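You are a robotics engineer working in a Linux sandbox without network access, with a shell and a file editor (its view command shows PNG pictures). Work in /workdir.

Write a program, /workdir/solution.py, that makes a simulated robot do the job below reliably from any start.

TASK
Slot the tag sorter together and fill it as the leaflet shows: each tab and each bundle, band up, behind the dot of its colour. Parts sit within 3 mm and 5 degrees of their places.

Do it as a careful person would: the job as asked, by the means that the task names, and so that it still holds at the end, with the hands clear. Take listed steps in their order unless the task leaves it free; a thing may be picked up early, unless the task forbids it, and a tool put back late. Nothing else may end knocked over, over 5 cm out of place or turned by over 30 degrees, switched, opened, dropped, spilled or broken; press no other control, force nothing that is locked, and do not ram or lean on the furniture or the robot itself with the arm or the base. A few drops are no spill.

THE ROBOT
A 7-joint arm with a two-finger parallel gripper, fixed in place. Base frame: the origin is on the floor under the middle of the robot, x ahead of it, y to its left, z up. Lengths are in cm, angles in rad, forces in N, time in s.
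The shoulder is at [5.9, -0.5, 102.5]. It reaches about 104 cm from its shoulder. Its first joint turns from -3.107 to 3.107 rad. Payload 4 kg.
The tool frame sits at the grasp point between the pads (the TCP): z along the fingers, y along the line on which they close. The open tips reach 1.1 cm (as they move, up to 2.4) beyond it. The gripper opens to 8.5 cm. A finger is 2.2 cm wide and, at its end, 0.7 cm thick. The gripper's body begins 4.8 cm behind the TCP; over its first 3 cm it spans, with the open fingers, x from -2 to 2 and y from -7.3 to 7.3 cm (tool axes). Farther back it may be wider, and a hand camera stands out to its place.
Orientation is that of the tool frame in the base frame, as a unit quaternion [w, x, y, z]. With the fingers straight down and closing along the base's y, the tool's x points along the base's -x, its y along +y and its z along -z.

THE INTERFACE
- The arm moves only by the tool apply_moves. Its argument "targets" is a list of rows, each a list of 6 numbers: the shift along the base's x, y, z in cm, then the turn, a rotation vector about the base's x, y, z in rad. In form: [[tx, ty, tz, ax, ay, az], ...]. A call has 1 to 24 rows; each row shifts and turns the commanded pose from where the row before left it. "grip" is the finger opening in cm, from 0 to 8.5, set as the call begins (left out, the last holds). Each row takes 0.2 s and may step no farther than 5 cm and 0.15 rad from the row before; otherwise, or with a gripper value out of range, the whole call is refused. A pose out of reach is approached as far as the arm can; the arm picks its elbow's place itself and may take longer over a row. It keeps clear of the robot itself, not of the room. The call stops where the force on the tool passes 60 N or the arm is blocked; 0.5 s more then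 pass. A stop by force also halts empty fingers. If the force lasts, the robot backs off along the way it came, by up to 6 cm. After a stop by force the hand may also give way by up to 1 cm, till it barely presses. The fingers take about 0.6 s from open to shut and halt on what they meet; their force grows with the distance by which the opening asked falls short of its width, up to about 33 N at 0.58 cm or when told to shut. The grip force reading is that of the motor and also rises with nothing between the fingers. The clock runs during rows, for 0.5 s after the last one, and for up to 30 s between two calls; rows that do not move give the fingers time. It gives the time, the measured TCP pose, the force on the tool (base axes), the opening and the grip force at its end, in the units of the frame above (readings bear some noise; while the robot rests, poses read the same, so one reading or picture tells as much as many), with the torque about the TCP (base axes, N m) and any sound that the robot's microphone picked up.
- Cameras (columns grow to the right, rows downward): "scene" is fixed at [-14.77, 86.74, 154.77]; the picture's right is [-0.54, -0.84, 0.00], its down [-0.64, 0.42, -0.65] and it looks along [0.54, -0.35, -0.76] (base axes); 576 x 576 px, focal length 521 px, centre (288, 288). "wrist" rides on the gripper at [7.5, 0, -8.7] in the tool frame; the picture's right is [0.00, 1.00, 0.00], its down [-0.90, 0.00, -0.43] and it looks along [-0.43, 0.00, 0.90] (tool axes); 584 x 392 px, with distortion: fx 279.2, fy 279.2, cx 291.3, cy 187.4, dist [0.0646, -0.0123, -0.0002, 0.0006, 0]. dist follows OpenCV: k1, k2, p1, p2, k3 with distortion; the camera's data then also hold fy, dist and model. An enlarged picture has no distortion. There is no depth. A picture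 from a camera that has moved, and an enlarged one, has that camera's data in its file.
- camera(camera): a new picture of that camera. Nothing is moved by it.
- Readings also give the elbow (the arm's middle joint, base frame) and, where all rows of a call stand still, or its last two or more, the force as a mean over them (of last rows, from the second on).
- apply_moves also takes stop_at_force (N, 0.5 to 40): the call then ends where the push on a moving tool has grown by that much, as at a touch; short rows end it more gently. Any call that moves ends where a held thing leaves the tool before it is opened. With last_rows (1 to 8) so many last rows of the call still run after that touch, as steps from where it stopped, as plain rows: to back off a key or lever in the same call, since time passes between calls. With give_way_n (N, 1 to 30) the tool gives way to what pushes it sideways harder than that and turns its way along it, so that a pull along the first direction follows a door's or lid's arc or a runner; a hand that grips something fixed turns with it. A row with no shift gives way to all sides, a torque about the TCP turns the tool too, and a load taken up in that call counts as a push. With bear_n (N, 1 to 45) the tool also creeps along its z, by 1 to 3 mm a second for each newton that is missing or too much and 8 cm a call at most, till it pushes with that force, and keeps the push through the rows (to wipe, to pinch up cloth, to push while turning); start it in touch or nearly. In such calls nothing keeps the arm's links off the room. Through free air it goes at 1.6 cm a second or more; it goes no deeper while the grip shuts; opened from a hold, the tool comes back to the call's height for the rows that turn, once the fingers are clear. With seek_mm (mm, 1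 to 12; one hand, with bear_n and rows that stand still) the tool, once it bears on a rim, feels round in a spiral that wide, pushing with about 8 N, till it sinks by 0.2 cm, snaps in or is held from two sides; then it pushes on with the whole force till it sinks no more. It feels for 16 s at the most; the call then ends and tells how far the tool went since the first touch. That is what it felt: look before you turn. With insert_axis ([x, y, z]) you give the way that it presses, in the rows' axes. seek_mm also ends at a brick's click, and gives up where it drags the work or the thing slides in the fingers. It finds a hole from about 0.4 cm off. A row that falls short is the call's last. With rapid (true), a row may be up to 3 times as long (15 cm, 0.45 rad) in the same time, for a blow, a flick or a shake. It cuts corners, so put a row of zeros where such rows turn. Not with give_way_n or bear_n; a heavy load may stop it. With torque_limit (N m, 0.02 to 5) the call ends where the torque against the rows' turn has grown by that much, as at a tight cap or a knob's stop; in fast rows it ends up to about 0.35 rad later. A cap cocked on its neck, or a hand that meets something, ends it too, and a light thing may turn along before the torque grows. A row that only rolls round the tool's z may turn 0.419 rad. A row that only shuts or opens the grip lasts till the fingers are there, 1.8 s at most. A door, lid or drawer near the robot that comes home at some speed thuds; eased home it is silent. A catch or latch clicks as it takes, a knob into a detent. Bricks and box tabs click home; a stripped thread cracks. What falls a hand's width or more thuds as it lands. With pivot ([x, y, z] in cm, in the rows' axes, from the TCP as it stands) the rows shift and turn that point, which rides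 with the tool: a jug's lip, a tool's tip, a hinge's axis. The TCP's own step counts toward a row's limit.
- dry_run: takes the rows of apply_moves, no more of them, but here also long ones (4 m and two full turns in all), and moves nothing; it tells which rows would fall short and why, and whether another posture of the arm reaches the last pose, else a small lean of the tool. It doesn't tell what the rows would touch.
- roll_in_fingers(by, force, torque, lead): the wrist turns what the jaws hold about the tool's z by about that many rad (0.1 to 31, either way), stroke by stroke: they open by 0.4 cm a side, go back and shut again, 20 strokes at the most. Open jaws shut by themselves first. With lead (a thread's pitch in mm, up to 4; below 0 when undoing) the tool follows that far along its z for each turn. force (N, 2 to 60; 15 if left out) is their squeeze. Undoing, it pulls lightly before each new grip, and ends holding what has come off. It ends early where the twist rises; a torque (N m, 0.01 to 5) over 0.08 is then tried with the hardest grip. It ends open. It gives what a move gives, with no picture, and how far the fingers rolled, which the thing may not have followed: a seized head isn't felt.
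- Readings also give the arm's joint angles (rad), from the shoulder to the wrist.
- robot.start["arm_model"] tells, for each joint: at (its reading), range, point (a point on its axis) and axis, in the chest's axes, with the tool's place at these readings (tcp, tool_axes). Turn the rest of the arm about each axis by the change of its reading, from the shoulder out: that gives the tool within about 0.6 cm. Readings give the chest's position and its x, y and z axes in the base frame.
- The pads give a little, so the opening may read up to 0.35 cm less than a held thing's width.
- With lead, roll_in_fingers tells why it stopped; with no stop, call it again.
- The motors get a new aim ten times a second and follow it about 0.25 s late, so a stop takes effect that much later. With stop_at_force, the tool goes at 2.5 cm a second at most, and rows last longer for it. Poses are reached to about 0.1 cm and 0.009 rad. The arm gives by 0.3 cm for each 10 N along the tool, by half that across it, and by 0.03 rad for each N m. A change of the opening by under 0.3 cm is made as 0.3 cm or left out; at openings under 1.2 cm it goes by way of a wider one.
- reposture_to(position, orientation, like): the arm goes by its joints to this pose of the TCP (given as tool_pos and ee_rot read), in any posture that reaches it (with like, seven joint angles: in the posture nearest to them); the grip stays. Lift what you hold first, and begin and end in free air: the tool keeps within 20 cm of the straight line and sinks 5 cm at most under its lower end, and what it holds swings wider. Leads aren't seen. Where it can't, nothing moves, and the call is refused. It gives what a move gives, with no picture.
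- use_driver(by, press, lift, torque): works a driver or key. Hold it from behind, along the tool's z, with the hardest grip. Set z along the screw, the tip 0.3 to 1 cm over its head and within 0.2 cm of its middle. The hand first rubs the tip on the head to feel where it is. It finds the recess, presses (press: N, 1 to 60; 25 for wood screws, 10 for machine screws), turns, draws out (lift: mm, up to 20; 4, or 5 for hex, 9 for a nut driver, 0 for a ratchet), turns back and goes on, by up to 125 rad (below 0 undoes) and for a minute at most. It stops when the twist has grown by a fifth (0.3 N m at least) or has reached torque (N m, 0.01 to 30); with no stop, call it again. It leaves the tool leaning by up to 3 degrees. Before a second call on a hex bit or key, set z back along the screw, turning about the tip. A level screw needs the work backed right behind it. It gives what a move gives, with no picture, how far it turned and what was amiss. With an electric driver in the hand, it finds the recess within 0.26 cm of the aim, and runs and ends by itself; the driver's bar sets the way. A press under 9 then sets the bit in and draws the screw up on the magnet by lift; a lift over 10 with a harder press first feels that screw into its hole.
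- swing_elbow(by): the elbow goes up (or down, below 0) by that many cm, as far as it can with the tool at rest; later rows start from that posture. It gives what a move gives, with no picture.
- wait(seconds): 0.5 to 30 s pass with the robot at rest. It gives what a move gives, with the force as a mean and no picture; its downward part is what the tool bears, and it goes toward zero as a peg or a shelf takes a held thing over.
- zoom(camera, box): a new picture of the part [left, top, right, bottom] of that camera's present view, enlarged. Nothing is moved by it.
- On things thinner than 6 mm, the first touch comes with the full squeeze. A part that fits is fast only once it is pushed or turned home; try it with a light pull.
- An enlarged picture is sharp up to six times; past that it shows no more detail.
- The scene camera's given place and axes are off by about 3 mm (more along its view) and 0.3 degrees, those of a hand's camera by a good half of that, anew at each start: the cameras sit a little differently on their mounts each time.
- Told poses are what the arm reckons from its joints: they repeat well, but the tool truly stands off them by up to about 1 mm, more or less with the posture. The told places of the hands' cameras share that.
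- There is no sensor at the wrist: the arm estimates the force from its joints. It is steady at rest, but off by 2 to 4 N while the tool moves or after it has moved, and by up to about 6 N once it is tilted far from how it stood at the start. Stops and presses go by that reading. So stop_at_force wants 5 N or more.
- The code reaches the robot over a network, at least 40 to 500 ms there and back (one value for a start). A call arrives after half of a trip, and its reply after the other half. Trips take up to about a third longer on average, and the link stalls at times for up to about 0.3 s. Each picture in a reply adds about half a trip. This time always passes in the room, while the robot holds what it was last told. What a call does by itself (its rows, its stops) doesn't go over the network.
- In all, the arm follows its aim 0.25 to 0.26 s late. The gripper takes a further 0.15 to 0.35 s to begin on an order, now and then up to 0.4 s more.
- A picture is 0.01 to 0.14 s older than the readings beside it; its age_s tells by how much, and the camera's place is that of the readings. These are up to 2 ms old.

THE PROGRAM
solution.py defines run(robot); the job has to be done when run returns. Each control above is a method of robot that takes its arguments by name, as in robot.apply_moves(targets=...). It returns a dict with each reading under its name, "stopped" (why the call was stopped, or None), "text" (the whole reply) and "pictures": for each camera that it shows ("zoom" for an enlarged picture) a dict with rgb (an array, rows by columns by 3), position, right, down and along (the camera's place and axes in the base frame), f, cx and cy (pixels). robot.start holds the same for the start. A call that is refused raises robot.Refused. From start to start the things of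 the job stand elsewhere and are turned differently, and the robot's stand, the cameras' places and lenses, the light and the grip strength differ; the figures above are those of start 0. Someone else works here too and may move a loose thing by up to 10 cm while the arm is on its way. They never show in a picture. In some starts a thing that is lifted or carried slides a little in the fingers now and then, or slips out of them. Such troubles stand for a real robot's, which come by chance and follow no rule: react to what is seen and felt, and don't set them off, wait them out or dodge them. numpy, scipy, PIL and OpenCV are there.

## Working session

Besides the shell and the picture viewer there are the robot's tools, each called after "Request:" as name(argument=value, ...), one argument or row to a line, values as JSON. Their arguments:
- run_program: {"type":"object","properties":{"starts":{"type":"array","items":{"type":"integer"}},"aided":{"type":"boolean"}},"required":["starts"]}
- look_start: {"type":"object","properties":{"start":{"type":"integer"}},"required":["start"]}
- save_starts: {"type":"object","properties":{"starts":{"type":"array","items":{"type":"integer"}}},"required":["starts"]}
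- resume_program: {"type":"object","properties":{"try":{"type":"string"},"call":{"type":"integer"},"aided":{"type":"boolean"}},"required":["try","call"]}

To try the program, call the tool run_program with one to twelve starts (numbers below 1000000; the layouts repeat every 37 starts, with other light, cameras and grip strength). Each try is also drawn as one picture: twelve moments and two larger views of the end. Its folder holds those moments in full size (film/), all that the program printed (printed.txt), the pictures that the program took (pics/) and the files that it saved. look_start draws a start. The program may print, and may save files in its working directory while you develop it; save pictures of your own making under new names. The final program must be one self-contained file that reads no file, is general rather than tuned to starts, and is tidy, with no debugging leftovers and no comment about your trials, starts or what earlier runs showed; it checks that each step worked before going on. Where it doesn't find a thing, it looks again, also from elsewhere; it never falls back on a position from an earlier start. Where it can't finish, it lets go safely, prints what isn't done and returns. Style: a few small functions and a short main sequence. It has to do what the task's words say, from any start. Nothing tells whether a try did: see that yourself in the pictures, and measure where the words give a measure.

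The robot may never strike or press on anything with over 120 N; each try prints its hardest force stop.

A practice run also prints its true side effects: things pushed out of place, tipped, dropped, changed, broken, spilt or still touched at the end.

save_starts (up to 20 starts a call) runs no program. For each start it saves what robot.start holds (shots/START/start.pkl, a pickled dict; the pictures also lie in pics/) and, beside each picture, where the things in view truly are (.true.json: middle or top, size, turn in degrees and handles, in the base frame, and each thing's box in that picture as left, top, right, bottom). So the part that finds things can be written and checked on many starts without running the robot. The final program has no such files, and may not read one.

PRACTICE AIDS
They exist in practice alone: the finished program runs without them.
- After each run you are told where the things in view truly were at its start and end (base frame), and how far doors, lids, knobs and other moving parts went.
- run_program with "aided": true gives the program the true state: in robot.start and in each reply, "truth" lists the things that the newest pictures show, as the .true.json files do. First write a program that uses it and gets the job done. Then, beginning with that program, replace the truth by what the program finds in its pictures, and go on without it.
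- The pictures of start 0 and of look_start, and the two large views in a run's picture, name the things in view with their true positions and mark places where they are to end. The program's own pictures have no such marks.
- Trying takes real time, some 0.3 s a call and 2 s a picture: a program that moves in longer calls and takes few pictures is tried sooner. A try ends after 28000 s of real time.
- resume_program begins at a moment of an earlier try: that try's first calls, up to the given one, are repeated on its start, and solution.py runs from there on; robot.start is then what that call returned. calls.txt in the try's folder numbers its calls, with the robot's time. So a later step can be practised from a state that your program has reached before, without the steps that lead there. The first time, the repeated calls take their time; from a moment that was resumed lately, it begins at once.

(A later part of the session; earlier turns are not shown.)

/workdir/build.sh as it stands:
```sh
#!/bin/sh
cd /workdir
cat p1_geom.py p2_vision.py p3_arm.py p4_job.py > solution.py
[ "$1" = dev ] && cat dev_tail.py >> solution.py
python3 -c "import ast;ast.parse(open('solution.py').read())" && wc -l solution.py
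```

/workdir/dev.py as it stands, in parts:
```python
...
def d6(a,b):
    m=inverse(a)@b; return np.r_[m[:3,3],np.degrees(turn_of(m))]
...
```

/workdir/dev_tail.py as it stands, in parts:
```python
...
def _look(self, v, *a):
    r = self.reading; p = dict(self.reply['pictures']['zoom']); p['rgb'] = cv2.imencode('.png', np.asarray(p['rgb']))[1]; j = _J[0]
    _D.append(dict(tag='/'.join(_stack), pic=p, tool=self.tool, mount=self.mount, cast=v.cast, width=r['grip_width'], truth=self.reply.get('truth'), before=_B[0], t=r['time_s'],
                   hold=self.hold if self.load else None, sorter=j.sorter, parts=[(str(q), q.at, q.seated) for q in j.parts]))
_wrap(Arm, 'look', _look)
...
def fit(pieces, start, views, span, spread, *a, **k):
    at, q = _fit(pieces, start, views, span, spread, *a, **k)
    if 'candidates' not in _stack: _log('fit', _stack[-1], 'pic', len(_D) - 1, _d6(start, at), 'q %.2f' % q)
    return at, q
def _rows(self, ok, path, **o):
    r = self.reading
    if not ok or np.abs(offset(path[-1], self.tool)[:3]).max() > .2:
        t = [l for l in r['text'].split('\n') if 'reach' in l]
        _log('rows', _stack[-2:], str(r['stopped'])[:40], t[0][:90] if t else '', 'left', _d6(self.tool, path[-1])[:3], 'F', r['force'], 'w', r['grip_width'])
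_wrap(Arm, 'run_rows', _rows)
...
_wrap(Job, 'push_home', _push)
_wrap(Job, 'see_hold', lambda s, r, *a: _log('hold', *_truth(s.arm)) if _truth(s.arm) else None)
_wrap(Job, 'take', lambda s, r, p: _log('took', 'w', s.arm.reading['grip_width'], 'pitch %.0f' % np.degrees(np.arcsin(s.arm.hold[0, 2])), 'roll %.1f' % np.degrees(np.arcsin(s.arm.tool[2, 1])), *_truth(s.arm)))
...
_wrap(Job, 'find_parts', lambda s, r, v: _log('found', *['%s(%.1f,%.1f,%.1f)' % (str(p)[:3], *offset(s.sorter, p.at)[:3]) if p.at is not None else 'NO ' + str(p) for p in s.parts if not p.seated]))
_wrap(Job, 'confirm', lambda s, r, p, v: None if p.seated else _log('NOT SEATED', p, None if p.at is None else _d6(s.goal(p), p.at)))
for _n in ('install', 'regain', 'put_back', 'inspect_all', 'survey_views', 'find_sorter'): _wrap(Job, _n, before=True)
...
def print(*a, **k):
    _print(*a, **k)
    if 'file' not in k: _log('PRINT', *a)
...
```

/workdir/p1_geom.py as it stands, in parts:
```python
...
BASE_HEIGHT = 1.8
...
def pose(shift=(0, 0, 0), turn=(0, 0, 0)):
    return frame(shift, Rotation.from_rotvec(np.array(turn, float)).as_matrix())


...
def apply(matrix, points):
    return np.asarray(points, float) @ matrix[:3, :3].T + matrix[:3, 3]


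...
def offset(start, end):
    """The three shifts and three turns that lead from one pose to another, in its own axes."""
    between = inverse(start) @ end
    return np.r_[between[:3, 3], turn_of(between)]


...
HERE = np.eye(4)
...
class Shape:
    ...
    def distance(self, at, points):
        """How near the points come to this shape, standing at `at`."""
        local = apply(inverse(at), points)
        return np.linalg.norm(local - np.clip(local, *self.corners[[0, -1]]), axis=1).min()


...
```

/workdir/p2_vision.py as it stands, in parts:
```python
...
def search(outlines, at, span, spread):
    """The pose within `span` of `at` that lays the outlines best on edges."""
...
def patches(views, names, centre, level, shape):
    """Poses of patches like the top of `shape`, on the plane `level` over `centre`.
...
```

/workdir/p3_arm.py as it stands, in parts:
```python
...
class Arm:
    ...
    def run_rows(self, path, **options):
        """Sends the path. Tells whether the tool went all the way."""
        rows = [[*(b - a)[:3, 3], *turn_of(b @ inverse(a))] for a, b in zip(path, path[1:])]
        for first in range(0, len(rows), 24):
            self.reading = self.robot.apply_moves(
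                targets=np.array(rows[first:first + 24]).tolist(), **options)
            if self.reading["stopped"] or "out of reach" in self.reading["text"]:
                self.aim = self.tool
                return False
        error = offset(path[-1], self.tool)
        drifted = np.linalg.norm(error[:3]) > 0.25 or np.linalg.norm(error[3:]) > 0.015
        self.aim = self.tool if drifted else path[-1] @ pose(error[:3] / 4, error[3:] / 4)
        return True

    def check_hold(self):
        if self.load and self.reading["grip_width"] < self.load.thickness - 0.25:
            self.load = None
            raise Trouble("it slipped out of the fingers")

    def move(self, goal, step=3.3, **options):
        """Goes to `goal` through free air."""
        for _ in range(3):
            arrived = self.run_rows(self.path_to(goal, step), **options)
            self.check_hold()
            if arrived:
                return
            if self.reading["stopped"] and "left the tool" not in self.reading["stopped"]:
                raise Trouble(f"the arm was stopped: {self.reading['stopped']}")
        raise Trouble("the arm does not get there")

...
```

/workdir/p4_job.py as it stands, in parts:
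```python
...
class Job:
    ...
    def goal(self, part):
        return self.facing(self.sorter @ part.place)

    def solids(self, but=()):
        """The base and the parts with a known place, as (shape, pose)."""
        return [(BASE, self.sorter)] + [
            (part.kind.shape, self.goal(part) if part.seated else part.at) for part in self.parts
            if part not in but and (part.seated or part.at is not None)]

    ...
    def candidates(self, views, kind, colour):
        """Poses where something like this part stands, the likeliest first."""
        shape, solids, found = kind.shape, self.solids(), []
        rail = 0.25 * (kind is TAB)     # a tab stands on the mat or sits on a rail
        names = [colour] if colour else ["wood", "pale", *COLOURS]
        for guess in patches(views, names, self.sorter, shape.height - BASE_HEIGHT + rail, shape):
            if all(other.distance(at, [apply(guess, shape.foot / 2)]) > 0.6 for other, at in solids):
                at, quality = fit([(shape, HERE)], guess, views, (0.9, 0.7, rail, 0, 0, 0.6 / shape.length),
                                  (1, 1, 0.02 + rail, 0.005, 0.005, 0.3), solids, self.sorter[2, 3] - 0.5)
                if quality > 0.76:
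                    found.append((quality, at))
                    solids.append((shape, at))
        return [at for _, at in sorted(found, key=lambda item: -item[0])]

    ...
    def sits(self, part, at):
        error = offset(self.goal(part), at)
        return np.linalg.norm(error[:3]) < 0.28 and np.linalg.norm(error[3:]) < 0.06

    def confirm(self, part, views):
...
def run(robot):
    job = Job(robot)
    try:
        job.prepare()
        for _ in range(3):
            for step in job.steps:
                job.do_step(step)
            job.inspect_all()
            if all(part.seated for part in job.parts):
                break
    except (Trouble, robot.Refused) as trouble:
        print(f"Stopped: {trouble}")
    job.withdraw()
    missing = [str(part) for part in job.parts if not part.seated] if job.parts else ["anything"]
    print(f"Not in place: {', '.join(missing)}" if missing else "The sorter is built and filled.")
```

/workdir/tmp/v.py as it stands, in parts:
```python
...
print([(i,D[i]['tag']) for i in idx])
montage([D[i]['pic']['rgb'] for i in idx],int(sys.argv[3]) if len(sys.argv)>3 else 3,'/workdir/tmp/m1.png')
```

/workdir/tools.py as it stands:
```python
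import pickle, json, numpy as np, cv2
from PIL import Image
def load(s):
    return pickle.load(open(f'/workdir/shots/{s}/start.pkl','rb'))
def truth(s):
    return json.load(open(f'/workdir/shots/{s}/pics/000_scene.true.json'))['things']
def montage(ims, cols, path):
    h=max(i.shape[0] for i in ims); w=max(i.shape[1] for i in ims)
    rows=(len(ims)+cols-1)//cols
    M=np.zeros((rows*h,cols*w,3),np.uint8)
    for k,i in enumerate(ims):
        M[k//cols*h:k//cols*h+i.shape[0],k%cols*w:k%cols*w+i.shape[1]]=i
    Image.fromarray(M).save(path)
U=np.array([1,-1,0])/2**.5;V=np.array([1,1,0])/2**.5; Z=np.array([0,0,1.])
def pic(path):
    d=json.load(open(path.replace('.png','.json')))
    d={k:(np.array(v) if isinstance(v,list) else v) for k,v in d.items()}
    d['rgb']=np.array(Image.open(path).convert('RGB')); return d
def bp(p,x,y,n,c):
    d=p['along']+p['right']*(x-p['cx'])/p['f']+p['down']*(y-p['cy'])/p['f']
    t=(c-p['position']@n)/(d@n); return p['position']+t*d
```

View /workdir/runs/014_start0/film.png

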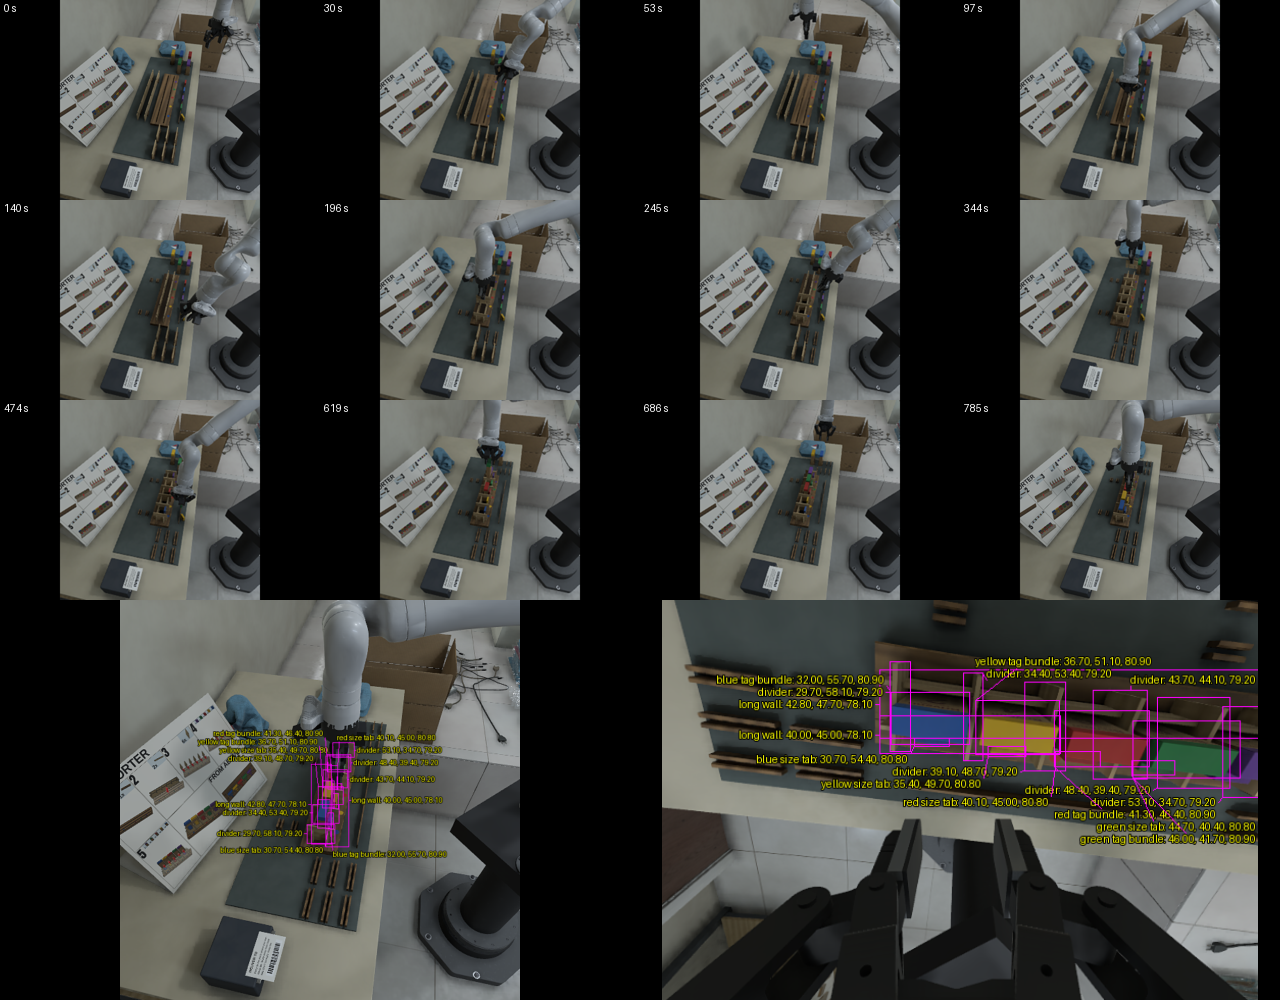

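```bash
cd /workdir; ls runs/014_start0; cat > summ.py <<'E'
import sys,re,glob
# python3 summ.py RUNNO : anomalies of each try
for d in sorted(glob.glob(f'/workdir/runs/{sys.argv[1]}*'),key=lambda s:int(re.sub(r'\D','',s.split('start')[-1]) or 0)):
    try: L=open(d+'/log.txt').read().split('\n')
    except Exception: print(d,'no log'); continue
    print('==',d.split('/')[-1],[l for l in L if l][-1].strip())
    cur='';n=0;seen=set()
    for l in L:
        s=re.sub(r'\s+',' ',l.strip())
        if 'INSTALL' in s: cur=s.split('INSTALL')[1].strip(); continue
        m=re.search(r' q (\d\.\d+)',s)
        bad=(m and float(m.group(1))<float(sys.argv[2] if len(sys.argv)>2 else .72)) or any(k in s for k in ('push False','NOT SEATED','REGAIN','PUT_BACK','left the','Traceback','Error')) or ('PRINT' in s and 'is built' not in s) or ('found' in s and 'NO ' in s)
        if 'see_hold' in s:
            v=[float(x) for x in re.search(r'\[(.*?)\]',s).group(1).split()]
            bad=bad or abs(v[2]-.5)>.35
        if 'found' in s and 'NO ' in s: s=s.split(' found')[0]+' missing '+' '.join(re.findall(r'NO (\w+ ?(?:tab|bundle)?)',s))
        if bad:
            n+=1
            if n<=int(sys.argv[3] if len(sys.argv)>3 else 14): print('  ',cur,'|',s[:135])
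    if n>14: print('   ... total',n)
E
python3 summ.py 014; python3 - <<'E'
exec(open('/workdir/dev.py').read())
D=pickle.load(open('/workdir/runs/014_start0/data.pkl','rb'))
e=np.array([d6(d['before'],d['tool']) for d in D]); print(np.round(e.std(0),3),np.round(np.abs(e).max(0),3))
E
grep -E "took|hold truth|push " runs/014_start0/log.txt | tail -30 | cut -c1-120
```

```text
calls.txt
data.pkl
film
film.png
log.txt
pics
printed.txt
solution.py
== 014_start0 785.2  cpu 27 s, 98 pictures
   green bundle | 645.1 NOT SEATED green bundle [ 0.27 -0.05 0.06 -1.33 -0.23 -0.03]
[0.03 0.03 0.03 0.11 0.1  0.07] [0.1  0.12 0.1  0.28 0.34 0.24]
 408.3   took w 0.84 pitch 0 roll -0.1 truth red size tab [ 0.02 -0.01  0.09] 0
 414.1    hold truth red size tab [0.   0.04 0.02] 0
 418.6   push True [ 0.03 -0.11 -0.03  0.08 -0.17 -0.35] truth red size tab [0.04 0.01 0.03] 0
 438.9   took w 0.84 pitch -0 roll -0.1 truth green size tab [ 6.5  -0.03 -1.92] 0
 445.6    hold truth divider [ 3.26 -1.8  -4.58] 0
 452.6   push True [-0.05 -0.12 -0.13 -0.31  0.03  0.12] truth divider [-3.24 -1.8  -1.48] 0
 474.0   took w 0.84 pitch -0 roll 0.2 truth green size tab [-0.01 -0.01  0.14] 0
 481.5    hold truth green size tab [-0.07  0.01  0.11] 0
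 486.8   push True [ 0.01 -0.03 -0.05 -0.14  0.23 -0.  ] truth green size tab [0.04 0.01 0.05] 0
 509.0   took w 0.84 pitch -0 roll -0.2 truth yellow size tab [-0.03  0.02  0.05] 1
 516.8    hold truth yellow size tab [ 0.03 -0.04  0.01] 1
 520.9   push True [-0.02 -0.07 -0.07 -0.38 -0.07 -0.12] truth yellow size tab [-0.04 -0.01  0.07] 1
 543.9   took w 1.99 pitch -0 roll -0.0 truth green tag bundle [ 0.1  -5.57 -2.07] 0
 549.8    hold truth divider [ 3.26  0.01 -9.26] 0
 556.8   push True [ 0.03 -0.04  0.   -0.09  0.17  0.09] truth divider [-3.31  0.03 -1.71] 0
 578.3   took w 1.99 pitch 0 roll 0.0 truth red tag bundle [ 0.05 -0.03 -0.05] 1
 586.5    hold truth red tag bundle [-0.02  0.05 -0.01] 1
 593.5   push True [ 0.04 -0.09  0.01  0.06  0.22  0.07] truth red tag bundle [ 0.02  0.04 -0.01] 1
 615.4   took w 1.99 pitch 0 roll -0.1 truth green tag bundle [ 0.16  0.03 -0.02] 1
 622.4    hold truth green tag bundle [ 0.1  -0.01  0.04] 1
 631.2   push True [ 0.06 -0.05  0.    0.08  0.16  0.2 ] truth green tag bundle [ 0.15 -0.02  0.1 ] 1
 660.0   took w 1.99 pitch 0 roll 0.1 truth green tag bundle [ 0.03  0.01 -0.12] 1
 665.9    hold truth green tag bundle [-0.05 -0.04  0.04] 1
 672.9   push True [ 0.02 -0.03  0.02  0.23  0.24 -0.02] truth green tag bundle [ 0.03  0.05 -0.01] 1
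 695.0   took w 1.99 pitch 0 roll 0.2 truth blue tag bundle [-0.04  0.04 -0.11] 1
 705.3    hold truth blue tag bundle [0.02 0.07 0.02] 1
 712.3   push True [ 0.01 -0.01 -0.01 -0.33  0.26 -0.05] truth blue tag bundle [-0.03  0.1   0.01] 0
 738.1   took w 1.99 pitch 0 roll -0.1 truth yellow tag bundle [ 0.08  0.01 -0.05] 0
 746.5    hold truth yellow tag bundle [ 0.16 -0.01  0.02] 1
 754.2   push True [ 0.05 -0.01 -0.07 -0.14  0.49  0.03] truth yellow tag bundle [0.11 0.04 0.07] 0
```

```bash
cd /workdir; python3 - <<'E'
s=open('p3_arm.py').read()
s=s.replace('''        drifted = np.linalg.norm(error[:3]) > 0.25 or np.linalg.norm(error[3:]) > 0.015
        self.aim = self.tool if drifted else path[-1] @ pose(error[:3] / 4, error[3:] / 4)
        return True
''','''        if np.linalg.norm(error[:3]) < 0.25 and np.linalg.norm(error[3:]) < 0.015:
            self.aim = path[-1] @ pose(error[:3] / 4, error[3:] / 4)
        else:       # pressing on something, the tool stays behind its aim
            self.aim = path[-1] if "stop_at_force" in options else self.tool
        return True
''')
s=s.replace('''        self.check_hold()
        return not arrived
''','''        self.check_hold()
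        if arrived and np.linalg.norm(offset(self.aim, self.tool)[:3]) > 0.25:
            self.move(self.tool)
            return True
        return not arrived
''')
open('p3_arm.py','w').write(s)
s=open('p4_job.py').read()
s=s.replace('''        error = offset(self.goal(part), at)
        return np.linalg.norm(error[:3]) < 0.28 and np.linalg.norm(error[3:]) < 0.06
''','''        middle = pose(part.kind.shape.foot / 2)
        error = offset(self.goal(part) @ middle, at @ middle)
        return np.linalg.norm(error[:3]) < 0.25 and np.linalg.norm(error[3:]) < 0.07
''')
open('p4_job.py','w').write(s)
E
./build.sh dev
```

```text
1081 solution.py
```

Request:
run_program(
  starts=[2,8,9,10],
  aided=true,
)

```text
start 2: the program ran to its end; ended at 841 s after 565 calls; force stops 0; side effects: none; picture: runs/015_start2/film.png
truly, at the start (base frame, cm): long wall middle [36.4, 48.4, 77.1], turned -45.0 degrees; long wall middle [39.2, 51.3, 77.1], turned -45.0 degrees; divider middle [6.5, 53.6, 77.4], turned -45.0 degrees; divider middle [0.3, 59.8, 77.4], turned -45.0 degrees; divider middle [9.6, 56.7, 77.4], turned -45.0 degrees; divider middle [3.5, 62.9, 77.4], turned -45.0 degrees; divider middle [12.7, 59.8, 77.4], turned -45.0 degrees; divider middle [6.6, 66.0, 77.4], turned -45.0 degrees; blue size tab middle [28.6, 31.5, 76.6], turned -45.0 degrees; blue tag bundle middle [51.9, 16.1, 79.1], turned -45.0 degrees; yellow size tab middle [15.0, 42.4, 76.2], turned -1.0 degrees; yellow tag bundle middle [55.9, 20.1, 79.1], turned -45.0 degrees; red size tab middle [33.2, 26.9, 76.6], turned -45.0 degrees; red tag bundle middle [47.9, 12.2, 79.1], turned -45.0 degrees; green size tab middle [19.4, 40.7, 76.6], turned -45.0 degrees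; green tag bundle middle [45.8, 22.2, 79.1], turned -45.0 degrees
truly, at the end (base frame, cm): long wall middle [29.4, 41.5, 78.1], turned -45.0 degrees; long wall middle [32.1, 44.2, 78.1], turned -45.0 degrees; divider middle [19.1, 54.6, 79.2], turned -135.0 degrees; divider middle [28.5, 45.2, 79.2], turned -135.0 degrees; divider middle [23.8, 49.9, 79.2], turned -135.0 degrees; divider middle [37.8, 35.9, 79.2], turned -135.0 degrees; divider middle [33.1, 40.6, 79.2], turned -135.0 degrees; divider middle [42.5, 31.2, 79.2], turned -135.0 degrees; blue size tab middle [20.1, 50.9, 80.8], turned -45.0 degrees; blue tag bundle middle [21.5, 52.3, 80.9], turned -45.0 degrees; yellow size tab middle [24.8, 46.2, 80.8], turned -45.0 degrees; yellow tag bundle middle [26.0, 47.6, 80.9], turned -45.0 degrees; red size tab middle [29.4, 41.5, 80.8], turned -45.0 degrees; red tag bundle middle [30.8, 42.9, 80.9], turned -45.0 degrees; green size tab middle [34.1, 36.9, 80.8], turned -45.0 degrees; green tag bundle middle [35.4, 38.2, 80.9], turned -45.0 degrees
divider: it slipped out of the fingers
The sorter is built and filled.

start 8: the program ran to its end; ended at 685 s after 528 calls; force stops 0; side effects: none; picture: runs/015_start8/film.png
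truly, at the start (base frame, cm): long wall middle [54.1, 52.0, 77.1], turned -45.0 degrees; long wall middle [56.9, 54.8, 77.1], turned -45.0 degrees; divider middle [24.2, 57.1, 77.4], turned -45.0 degrees; divider middle [18.0, 63.3, 77.4], turned -45.0 degrees; divider middle [27.3, 60.3, 77.4], turned -45.0 degrees; divider middle [21.1, 66.4, 77.4], turned -45.0 degrees; divider middle [30.4, 63.4, 77.4], turned -45.0 degrees; divider middle [24.2, 69.5, 77.4], turned -45.0 degrees; blue size tab middle [46.3, 35.0, 76.6], turned -45.0 degrees; blue tag bundle middle [69.6, 19.7, 79.1], turned -45.0 degrees; yellow size tab middle [32.5, 48.8, 76.6], turned -45.0 degrees; yellow tag bundle middle [73.5, 23.6, 79.1], turned -45.0 degrees; red size tab middle [50.9, 30.4, 76.6], turned -45.0 degrees; red tag bundle middle [65.6, 15.7, 79.1], turned -45.0 degrees; green size tab middle [37.1, 44.2, 76.6], turned -45.0 degrees; green tag bundle middle [63.5, 25.8, 79.1], turned -45.0 degrees
truly, at the end (base frame, cm): long wall middle [47.2, 45.1, 78.1], turned -45.0 degrees; long wall middle [49.9, 47.8, 78.1], turned -45.0 degrees; divider middle [36.8, 58.1, 79.2], turned -135.0 degrees; divider middle [46.2, 48.8, 79.2], turned -135.0 degrees; divider middle [41.5, 53.4, 79.2], turned -135.0 degrees; divider middle [55.6, 39.5, 79.2], turned -135.0 degrees; divider middle [50.9, 44.1, 79.2], turned -135.0 degrees; divider middle [60.2, 34.8, 79.2], turned -135.0 degrees; blue size tab middle [37.8, 54.4, 80.8], turned -45.0 degrees; blue tag bundle middle [39.2, 55.8, 80.9], turned -45.0 degrees; yellow size tab middle [42.5, 49.8, 80.8], turned -45.0 degrees; yellow tag bundle middle [43.8, 51.1, 80.9], turned -45.0 degrees; red size tab middle [47.2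, 45.1, 80.8], turned -45.0 degrees; red tag bundle middle [48.4, 46.4, 80.9], turned -45.0 degrees; green size tab middle [51.9, 40.5, 80.8], turned -45.0 degrees; green tag bundle middle [53.2, 41.8, 80.9], turned -45.0 degrees
The sorter is built and filled.

start 9: the program ran to its end; ended at 775 s after 549 calls; force stops 0; side effects: none; picture: runs/015_start9/film.png
truly, at the start (base frame, cm): long wall middle [47.0, 59.1, 77.1], turned -45.0 degrees; long wall middle [49.8, 61.9, 77.1], turned -45.0 degrees; divider middle [17.1, 64.2, 77.4], turned -45.0 degrees; divider middle [10.9, 70.4, 77.4], turned -45.0 degrees; divider middle [20.2, 67.3, 77.4], turned -45.0 degrees; divider middle [14.1, 73.5, 77.4], turned -45.0 degrees; divider middle [23.3, 70.4, 77.4], turned -45.0 degrees; divider middle [17.2, 76.6, 77.4], turned -45.0 degrees; blue size tab middle [39.2, 42.1, 76.6], turned -45.0 degrees; blue tag bundle middle [62.5, 26.7, 79.1], turned -45.0 degrees; yellow size tab middle [25.4, 55.9, 76.6], turned -45.0 degrees; yellow tag bundle middle [66.5, 30.7, 79.1], turned -45.0 degrees; red size tab middle [43.8, 37.5, 76.6], turned -45.0 degrees; red tag bundle middle [58.5, 22.8, 79.1], turned -45.0 degrees; green size tab middle [30.0, 51.3, 76.6], turned -45.0 degrees; green tag bundle middle [56.4, 32.8, 79.1], turned -45.0 degrees
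truly, at the end (base frame, cm): long wall middle [40.0, 52.2, 78.1], turned -45.0 degrees; long wall middle [42.7, 54.9, 78.1], turned -45.0 degrees; divider middle [29.8, 65.2, 79.2], turned -135.0 degrees; divider middle [39.1, 55.9, 79.2], turned -135.0 degrees; divider middle [34.4, 60.5, 79.2], turned -135.0 degrees; divider middle [48.4, 46.5, 79.2], turned -135.0 degrees; divider middle [43.7, 51.2, 79.2], turned -135.0 degrees; divider middle [53.1, 41.9, 79.2], turned -135.0 degrees; blue size tab middle [30.7, 61.5, 80.8], turned -45.0 degrees; blue tag bundle middle [32.2, 62.9, 80.9], turned -45.0 degrees; yellow size tab middle [35.4, 56.8, 80.8], turned -45.0 degrees; yellow tag bundle middle [36.7, 58.2, 80.9], turned -45.0 degrees; red size tab middle [40.0, 52.2, 80.8], turned -45.0 degrees; red tag bundle middle [41.4, 53.5, 80.9], turned -45.0 degrees; green size tab middle [44.7, 47.5, 80.8], turned -45.0 degrees; green tag bundle middle [46.1, 48.9, 80.9], turned -45.0 degrees
The sorter is built and filled.

start 10: the program ran to its end; ended at 641 s after 463 calls; force stops 0; side effects: none; picture: runs/015_start10/film.png
truly, at the start (base frame, cm): long wall middle [36.4, 55.5, 77.1], turned -45.0 degrees; long wall middle [39.2, 58.3, 77.1], turned -45.0 degrees; divider middle [6.5, 60.7, 77.4], turned -45.0 degrees; divider middle [0.3, 66.8, 77.4], turned -45.0 degrees; divider middle [9.6, 63.8, 77.4], turned -45.0 degrees; divider middle [3.5, 69.9, 77.4], turned -45.0 degrees; divider middle [12.7, 66.9, 77.4], turned -45.0 degrees; divider middle [6.6, 73.0, 77.4], turned -45.0 degrees; blue size tab middle [28.6, 38.5, 76.6], turned -45.0 degrees; blue tag bundle middle [51.9, 23.2, 79.1], turned -45.0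 degrees; yellow size tab middle [14.8, 52.3, 76.6], turned -45.0 degrees; yellow tag bundle middle [55.9, 27.2, 79.1], turned -45.0 degrees; red size tab middle [33.2, 33.9, 76.6], turned -45.0 degrees; red tag bundle middle [47.9, 19.2, 79.1], turned -45.0 degrees; green size tab middle [19.4, 47.7, 76.6], turned -45.0 degrees; green tag bundle middle [45.8, 29.3, 79.1], turned -45.0 degrees
truly, at the end (base frame, cm): long wall middle [29.4, 48.6, 78.1], turned -45.0 degrees; long wall middle [32.1, 51.3, 78.1], turned -45.0 degrees; divider middle [19.1, 61.6, 79.2], turned -135.0 degrees; divider middle [28.5, 52.3, 79.2], turned -135.0 degrees; divider middle [23.8, 56.9, 79.2], turned -135.0 degrees; divider middle [37.8, 43.0, 79.2], turned -135.0 degrees; divider middle [33.1, 47.6, 79.2], turned -135.0 degrees; divider middle [42.5, 38.3, 79.2], turned -135.0 degrees; blue size tab middle [20.2, 57.9, 80.8], turned -45.0 degrees; blue tag bundle middle [51.9, 23.2, 79.1], turned -45.0 degrees; yellow size tab middle [24.8, 53.2, 80.8], turned -45.0 degrees; yellow tag bundle middle [55.9, 27.2, 79.1], turned -45.0 degrees; red size tab middle [29.5, 48.6, 80.8], turned -45.0 degrees; red tag bundle middle [47.9, 19.3, 79.1], turned -45.0 degrees; green size tab middle [23.8, 46.6, 76.2], turned -45.0 degrees; green tag bundle middle [45.8, 29.3, 79.1], turned -45.0 degrees
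divider: the arm was stopped: stopped in row 9: the arm was blocked (arm near the robot's body); the commanded pose is now the measured one
green tab: it slipped out of the fingers
green tab: the fingers met something on their way round it
green tab: the fingers met something on their way round it
green tab: the fingers met something on their way round it
green tab: the fingers met something on their way round it
Stopped: gave up on the green tab
Not in place: green tab, blue bundle, yellow bundle, red bundle, green bundle, purple bundle
```

```bash
cd /workdir; python3 summ.py 015
```

```text
== 015_start2 840.4  cpu 33 s, 108 pictures
   wall | 100.6 push False [-0. -0.04 0.26 0.18 0.18 0.04] truth long wall [ 0.1 -0.02 0.07] 1
   wall | 120.8 fit measure pic 20 [-0.63 -0.06 0.11 0.19 -0.02 -0.97] q 0.37
   wall | 120.8 fit measure pic 20 [ 0.01 -0.03 0.04 0.55 -0.04 -0.13] q 0.32
   divider | 363.0 PRINT divider: it slipped out of the fingers
   divider | 426.6 fit see_hold pic 57 [ 0.03 -0.01 -0.41 -0.03 -0.01 -0.07] q 0.80
   divider | 434.6 push False [ 0.02 0.06 0.25 -0.87 -0.06 0.35] truth divider [ 0.09 -0.02 -0.23] 0
   blue bundle | 756.9 fit see_hold pic 94 [-0. 0.01 -0.04 0.1 -0.12 0.02] q 0.88
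== 015_start8 684.8  cpu 26 s, 93 pictures
   divider | 332.6 push False [ 0.01 -0.01 0.26 -0.16 0.01 0.25] truth divider [ 0.09 0.04 -0.25] 1
== 015_start9 774.1  cpu 28 s, 100 pictures
   wall | 108.2 NOT SEATED wall [-0.04 -0.08 0.27 0.45 -0.94 -0.14]
   divider | 195.5 fit see_hold pic 30 [ 0.01 0.01 0.51 -0.01 -0.01 0.02] q 0.70
== 015_start10 641.1  cpu 28 s, 90 pictures
   divider | 143.9 PRINT divider: the arm was stopped: stopped in row 9: the arm was blocked (arm near the robot's body); the commanded pose is now 
   divider | 240.2 fit see_hold pic 32 [ 0.01 0.02 0. -0.05 -0. -0.06] q 0.81
   red tab | 422.9 fit see_hold pic 56 [-0. -0. 0.42 -0. -0. -0.01] q 0.63
   green tab | 511.7 PRINT green tab: it slipped out of the fingers
   green tab | 519.6 fit measure pic 69 [-0.11 0.26 -0.09 -0.23 0.02 -0.18] q 0.54
   green tab | 519.6 fit measure pic 69 [ 0.01 0. 0. -0.05 0.04 -0.01] q 0.46
   green tab | 564.2 PRINT green tab: the fingers met something on their way round it
   green tab | 610.5 PRINT green tab: the fingers met something on their way round it
   green tab | 623.9 PRINT green tab: the fingers met something on their way round it
   green tab | 637.3 PRINT green tab: the fingers met something on their way round it
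   green tab | 639.3 PRINT Stopped: gave up on the green tab
   green tab | 641.1 PRINT Not in place: green tab, blue bundle, yellow bundle, red bundle, green bundle, purple bundle
```

```bash
cd /workdir; awk '$1>130 && $1<160' runs/015_start10/log.txt | cut -c1-190; echo; awk '$1>495 && $1<566' runs/015_start10/log.txt | cut -c1-190; cat > pv.py <<'E'
# python3 pv.py RUN i j k ... : montage of the dev pictures
import sys,pickle,cv2,numpy as np
D=pickle.load(open(f'/workdir/runs/{sys.argv[1]}/data.pkl','rb'))
ims=[]
for i in map(int,sys.argv[2:]):
    im=cv2.imdecode(D[i]['pic']['rgb'],1)[...,::-1]; im=np.ascontiguousarray(cv2.resize(im,(640,int(640*im.shape[0]/im.shape[1])),interpolation=cv2.INTER_AREA))
    cv2.putText(im,f"{i} {D[i]['tag'][-30:]} t={D[i]['t']:.0f}",(4,16),0,.5,(0,255,255),1); ims.append(im)
h=max(i.shape[0] for i in ims); ims=[np.pad(i,((0,h-i.shape[0]),(0,0),(0,0))) for i in ims]
if len(ims)%2 and len(ims)>1: ims.append(ims[0]*0)
out=ims[0] if len(ims)==1 else np.vstack([np.hstack(ims[k:k+2]) for k in range(0,len(ims),2)])
cv2.imwrite('/workdir/tmp/m1.png',out)
E
python3 pv.py 015_start10 68 69 78 79
```

```text
 131.5     rows ['push_home', 'feel'] stopped in row 6: the force on the tool   left [-0.02 -0.    1.38] F [-1.2, -0.1, -0.7] w 0.41
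 133.0     rows ['push_home', 'feel'] None  left [-0.    0.03  1.  ] F [-2.5, -3.8, 14.1] w 0.41
 133.9   push True [-0.01  0.08  0.2  -0.34  0.13  0.16] truth long wall [-0.06 -0.04  0.07] 1
 141.0     fit track pic 21 [ 0.04  0.01 -0.   -0.    0.    0.01] q 0.97
 141.0     fit confirm pic 21 [ 0.02  0.04 -0.   -0.13 -0.07 -0.  ] q 0.95
 141.0  INSTALL divider
 143.9     rows ['measure', 'move'] stopped in row 9: the arm was blocked (a  left [ 2.98 -1.07 -0.38] F [0.0, -0.2, 1.4] w 2.0
 143.9   PRINT divider: the arm was stopped: stopped in row 9: the arm was blocked (arm near the robot's body); the commanded pose is now the measured one
 146.1  INSTALL divider
 151.2    fit measure pic 23 [-0.02  0.04  0.03 -0.62  0.02 -0.11] q 1.00
 151.2    fit measure pic 23 [-0.    0.01  0.02  0.29 -0.13  0.34] q 1.00
 159.2   took w 0.41 pitch -0 roll -0.1 truth divider [-0.07  0.   -0.02] 0

 501.3    fit measure pic 67 [ 0.    0.02 -0.05  0.03 -0.15  0.11] q 0.91
 501.3    fit measure pic 67 [-0.   -0.   -0.   -0.08 -0.33  0.07] q 0.92
 509.1   took w 0.84 pitch 0 roll 0.1 truth green size tab [-0.11 -0.02  0.06] 1
 511.7     rows ['carry', 'move'] stopped in row 4: the held thing left th  left [-4.69  2.72 -0.02] F [-0.7, 2.8, 0.8] w 0.0
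 511.7   PRINT green tab: it slipped out of the fingers
 514.2  INSTALL green tab
 519.6    fit measure pic 69 [-0.11  0.26 -0.09 -0.23  0.02 -0.18] q 0.54
 519.6    fit measure pic 69 [ 0.01  0.    0.   -0.05  0.04 -0.01] q 0.46
 519.6   SURVEY_VIEWS
 549.3   found yel(-13.0,-9.6,1.8) gre(-2.6,-7.3,1.4) blu(33.7,-3.9,7.2) yel(33.7,1.6,7.2) red(33.7,-9.5,7.2) gre(25.2,-4.0,7.2) pur(25.2,-9.5,7.2)
 559.2    fit measure pic 79 [-0.03 -0.01 -0.07  0.16 -0.19 -0.1 ] q 0.94
 559.2    fit measure pic 79 [-0.   -0.   -0.    0.25 -0.2  -0.03] q 0.94
 564.2     rows ['take', 'feel'] stopped in row 5: the force on the tool   left [ 0.02 -0.07  1.12] F [0.8, 0.4, -0.2] w 2.19
 564.2   PRINT green tab: the fingers met something on their way round it
```

View /workdir/tmp/m1.png

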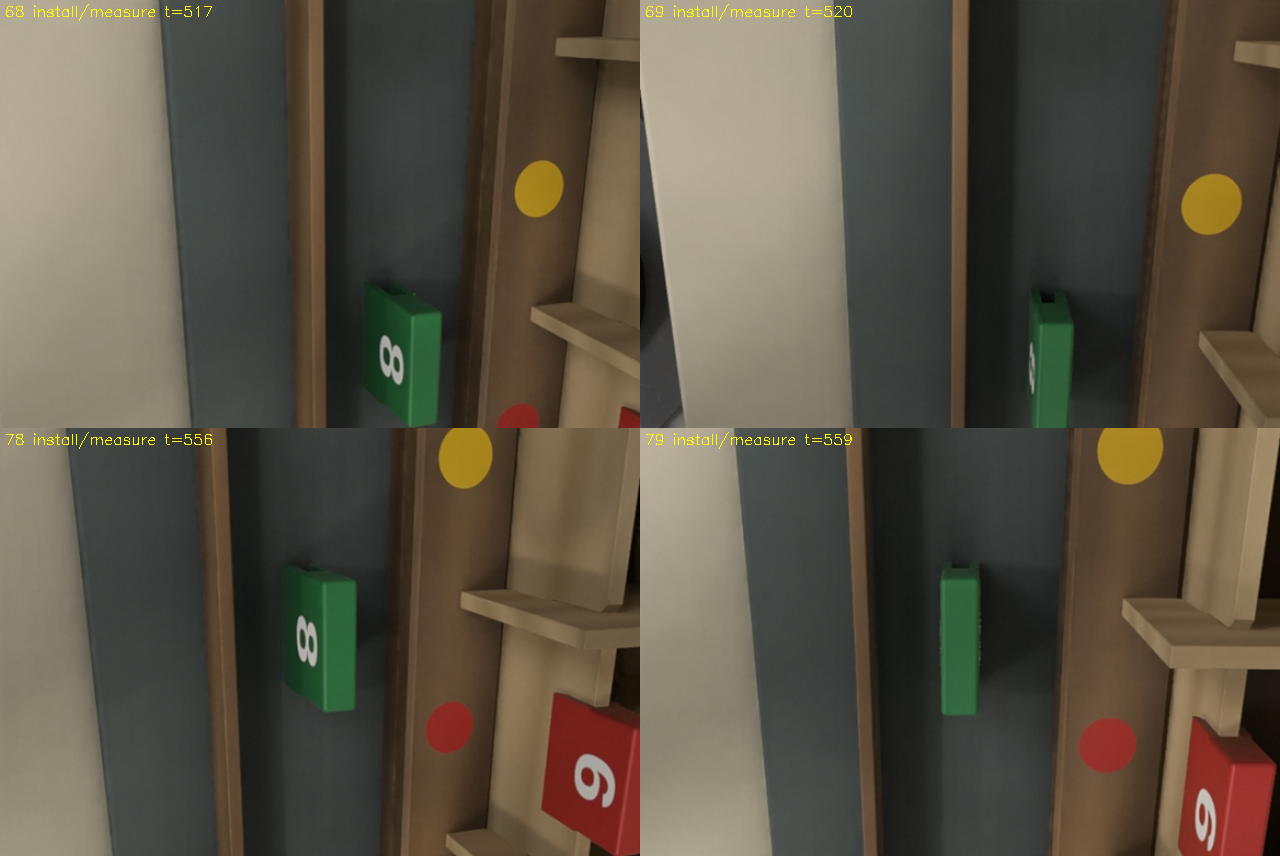

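```bash
cd /workdir; awk '$1>50 && $1<162' runs/015_start2/log.txt | cut -c1-150 | grep -v "fit track\|fit confirm"; echo; awk '$1>355 && $1<372' runs/015_start2/log.txt | cut -c1-150;  python3 pv.py 015_start2 19 20; grep -n "14[0-9]\.[0-9] s" runs/015_start10/calls.txt | head
```

```text
  65.5   found wal(0.0,8.0,3.2) wal(0.0,8.0,3.2) div(-24.8,-9.5,3.8) div(-24.8,-5.1,3.8) div(-33.5,-9.5,3.8) div(-24.8,-0.7,3.8) div(-33.4,-5.1,3.8) d
  65.5  mount [ 0.16 -0.06 -0.04  0.11 -0.2  -0.14] sorter [30.76 42.75 76.37] -44.97 ['blue', 'yellow', 'red', 'green', 'purple'] cast [0.06 0.02]
  65.5  INSTALL wall
  78.2    fit measure pic 15 [-0.01 -0.01  0.02 -0.41 -0.27  0.07] q 0.98
  78.2    fit measure pic 15 [-0.    0.    0.01 -0.11  0.06 -0.  ] q 1.00
  87.2   took w 0.4 pitch -0 roll -0.0 truth long wall [-0.01 -0.02 -0.03] 0
  94.2     fit see_hold pic 16 [-0.    0.01  0.43 -0.09 -0.    0.04] q 0.94
  94.2    hold truth long wall [ 0.04 -0.07  0.13] 0
  96.0    trim [ 0.06 -0.01  0.01 -0.05  0.16 -0.04]
  98.1     rows ['push_home', 'feel'] stopped in row 6: the force on the tool   left [ 0.02 -0.01  1.08] F [-0.5, -0.8, 1.4] w 0.4
  99.6     rows ['push_home', 'feel'] None  left [ 0.   -0.05  1.06] F [-1.7, -5.6, 21.2] w 0.4
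 100.6   push False [-0.   -0.04  0.26  0.18  0.18  0.04] truth long wall [ 0.1  -0.02  0.07] 1
 103.6     fit see_hold pic 17 [-0.05  0.    0.51 -0.02 -1.15  0.04] q 0.99
 103.6    hold truth long wall [ 0.09 -0.08  0.07] 1
 105.2    trim [-0.02 -0.02  0.04 -0.24  0.02 -0.06]
 107.8     rows ['push_home', 'feel'] stopped in row 8: the force on the tool   left [0.02 0.03 0.73] F [-1.0, -0.4, 2.6] w 0.4
 107.8   push True [-0.01  0.03 -0.07 -0.13  0.02  0.06] truth long wall [ 0.08 -0.05  0.1 ] 0
 114.4  INSTALL wall
 120.8    fit measure pic 20 [-0.63 -0.06  0.11  0.19 -0.02 -0.97] q 0.37
 120.8    fit measure pic 20 [ 0.01 -0.03  0.04  0.55 -0.04 -0.13] q 0.32
 120.8   SURVEY_VIEWS
 155.6   found wal(-0.0,12.0,3.2) div(-24.8,-9.4,3.8) div(-24.8,-5.0,3.8) div(-33.5,-9.4,3.8) div(-24.8,-0.6,3.8) div(-33.5,-5.0,3.8) div(-33.5,-0.6,3

 361.6   took w 0.4 pitch 0 roll 0.1 truth divider [ 0.11 -0.   -0.11] 0
 363.0     rows ['carry', 'move'] stopped in row 3: the held thing left th  left [0.07 0.03 0.01] F [-0.7, -0.5, 0.7] w 0.0
 363.0   PRINT divider: it slipped out of the fingers
 365.7  INSTALL divider
 371.4    fit measure pic 52 [ 0.1   0.   -0.09  0.05  0.12 -0.02] q 1.00
 371.4    fit measure pic 52 [ 0.    0.    0.    0.17 -0.06  0.08] q 1.00
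100:100 141.0 s wait
101:101 141.1 s zoom
102:102 143.9 s apply_moves
103:103 144.8 s apply_moves
104:104 146.1 s apply_moves
105:105 147.1 s apply_moves
106:106 148.3 s wait
107:107 148.5 s zoom
```

View /workdir/tmp/m1.png

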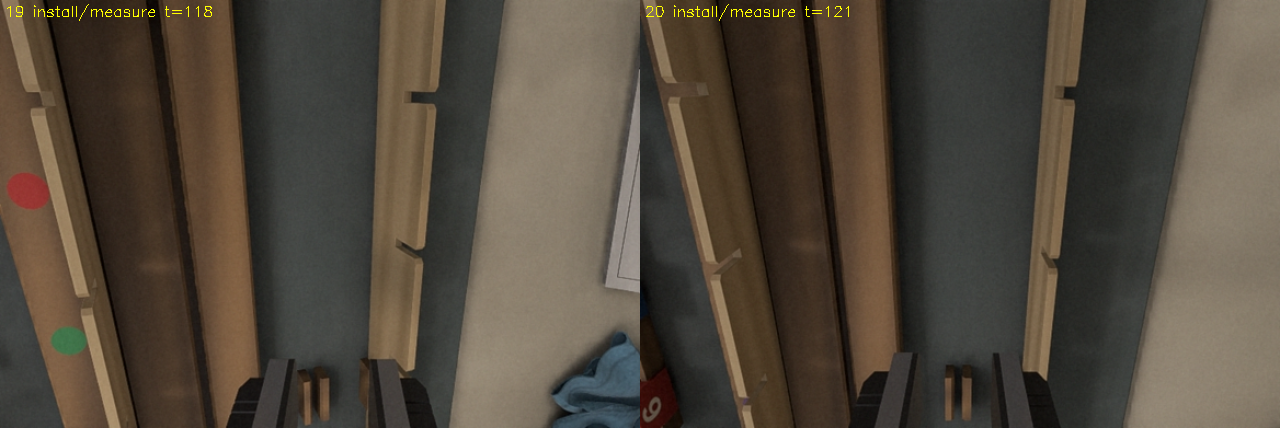

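```bash
cd /workdir; python3 - <<'E'
s=open('p4_job.py').read()
old=s[s.index("        for guess in patches(views, names"):s.index("        return [at for _, at in sorted(found")]
new='''
        def is_new(at):
            return all(other.distance(there, [apply(at, shape.foot / 2)]) > 0.6
                       for other, there in solids)

        level = shape.height - BASE_HEIGHT + rail
        for guess in filter(is_new, patches(views, names, self.sorter, level, shape)):
            at, quality = fit([(shape, HERE)], guess, views, (0.9, 0.7, rail, 0, 0, 0.6 / shape.length),
                              (1, 1, 0.02 + rail, 0.005, 0.005, 0.3), solids, self.sorter[2, 3] - 0.5)
            if quality > 0.76 and is_new(at):
                found.append((quality, at))
                solids.append((shape, at))
'''
s=s.replace(old,new)
open('p4_job.py','w').write(s)
s=open('dev_tail.py').read()
s=s.replace("'F', r['force'], 'w', r['grip_width'])","'F', r['force'], 'w', r['grip_width'], *(['q', r['joint angles'], 'elbow', r['elbow'], 'tcp', r['tool_pos'], str(r['stopped'])[15:90]] if r['stopped'] and 'force' not in r['stopped'] else []))")
s=s.replace("hold=self.hold if","q=r['joint angles'], elbow=r['elbow'], hold=self.hold if")
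open('dev_tail.py','w').write(s)
E
./build.sh dev
```

```text
1086 solution.py
```

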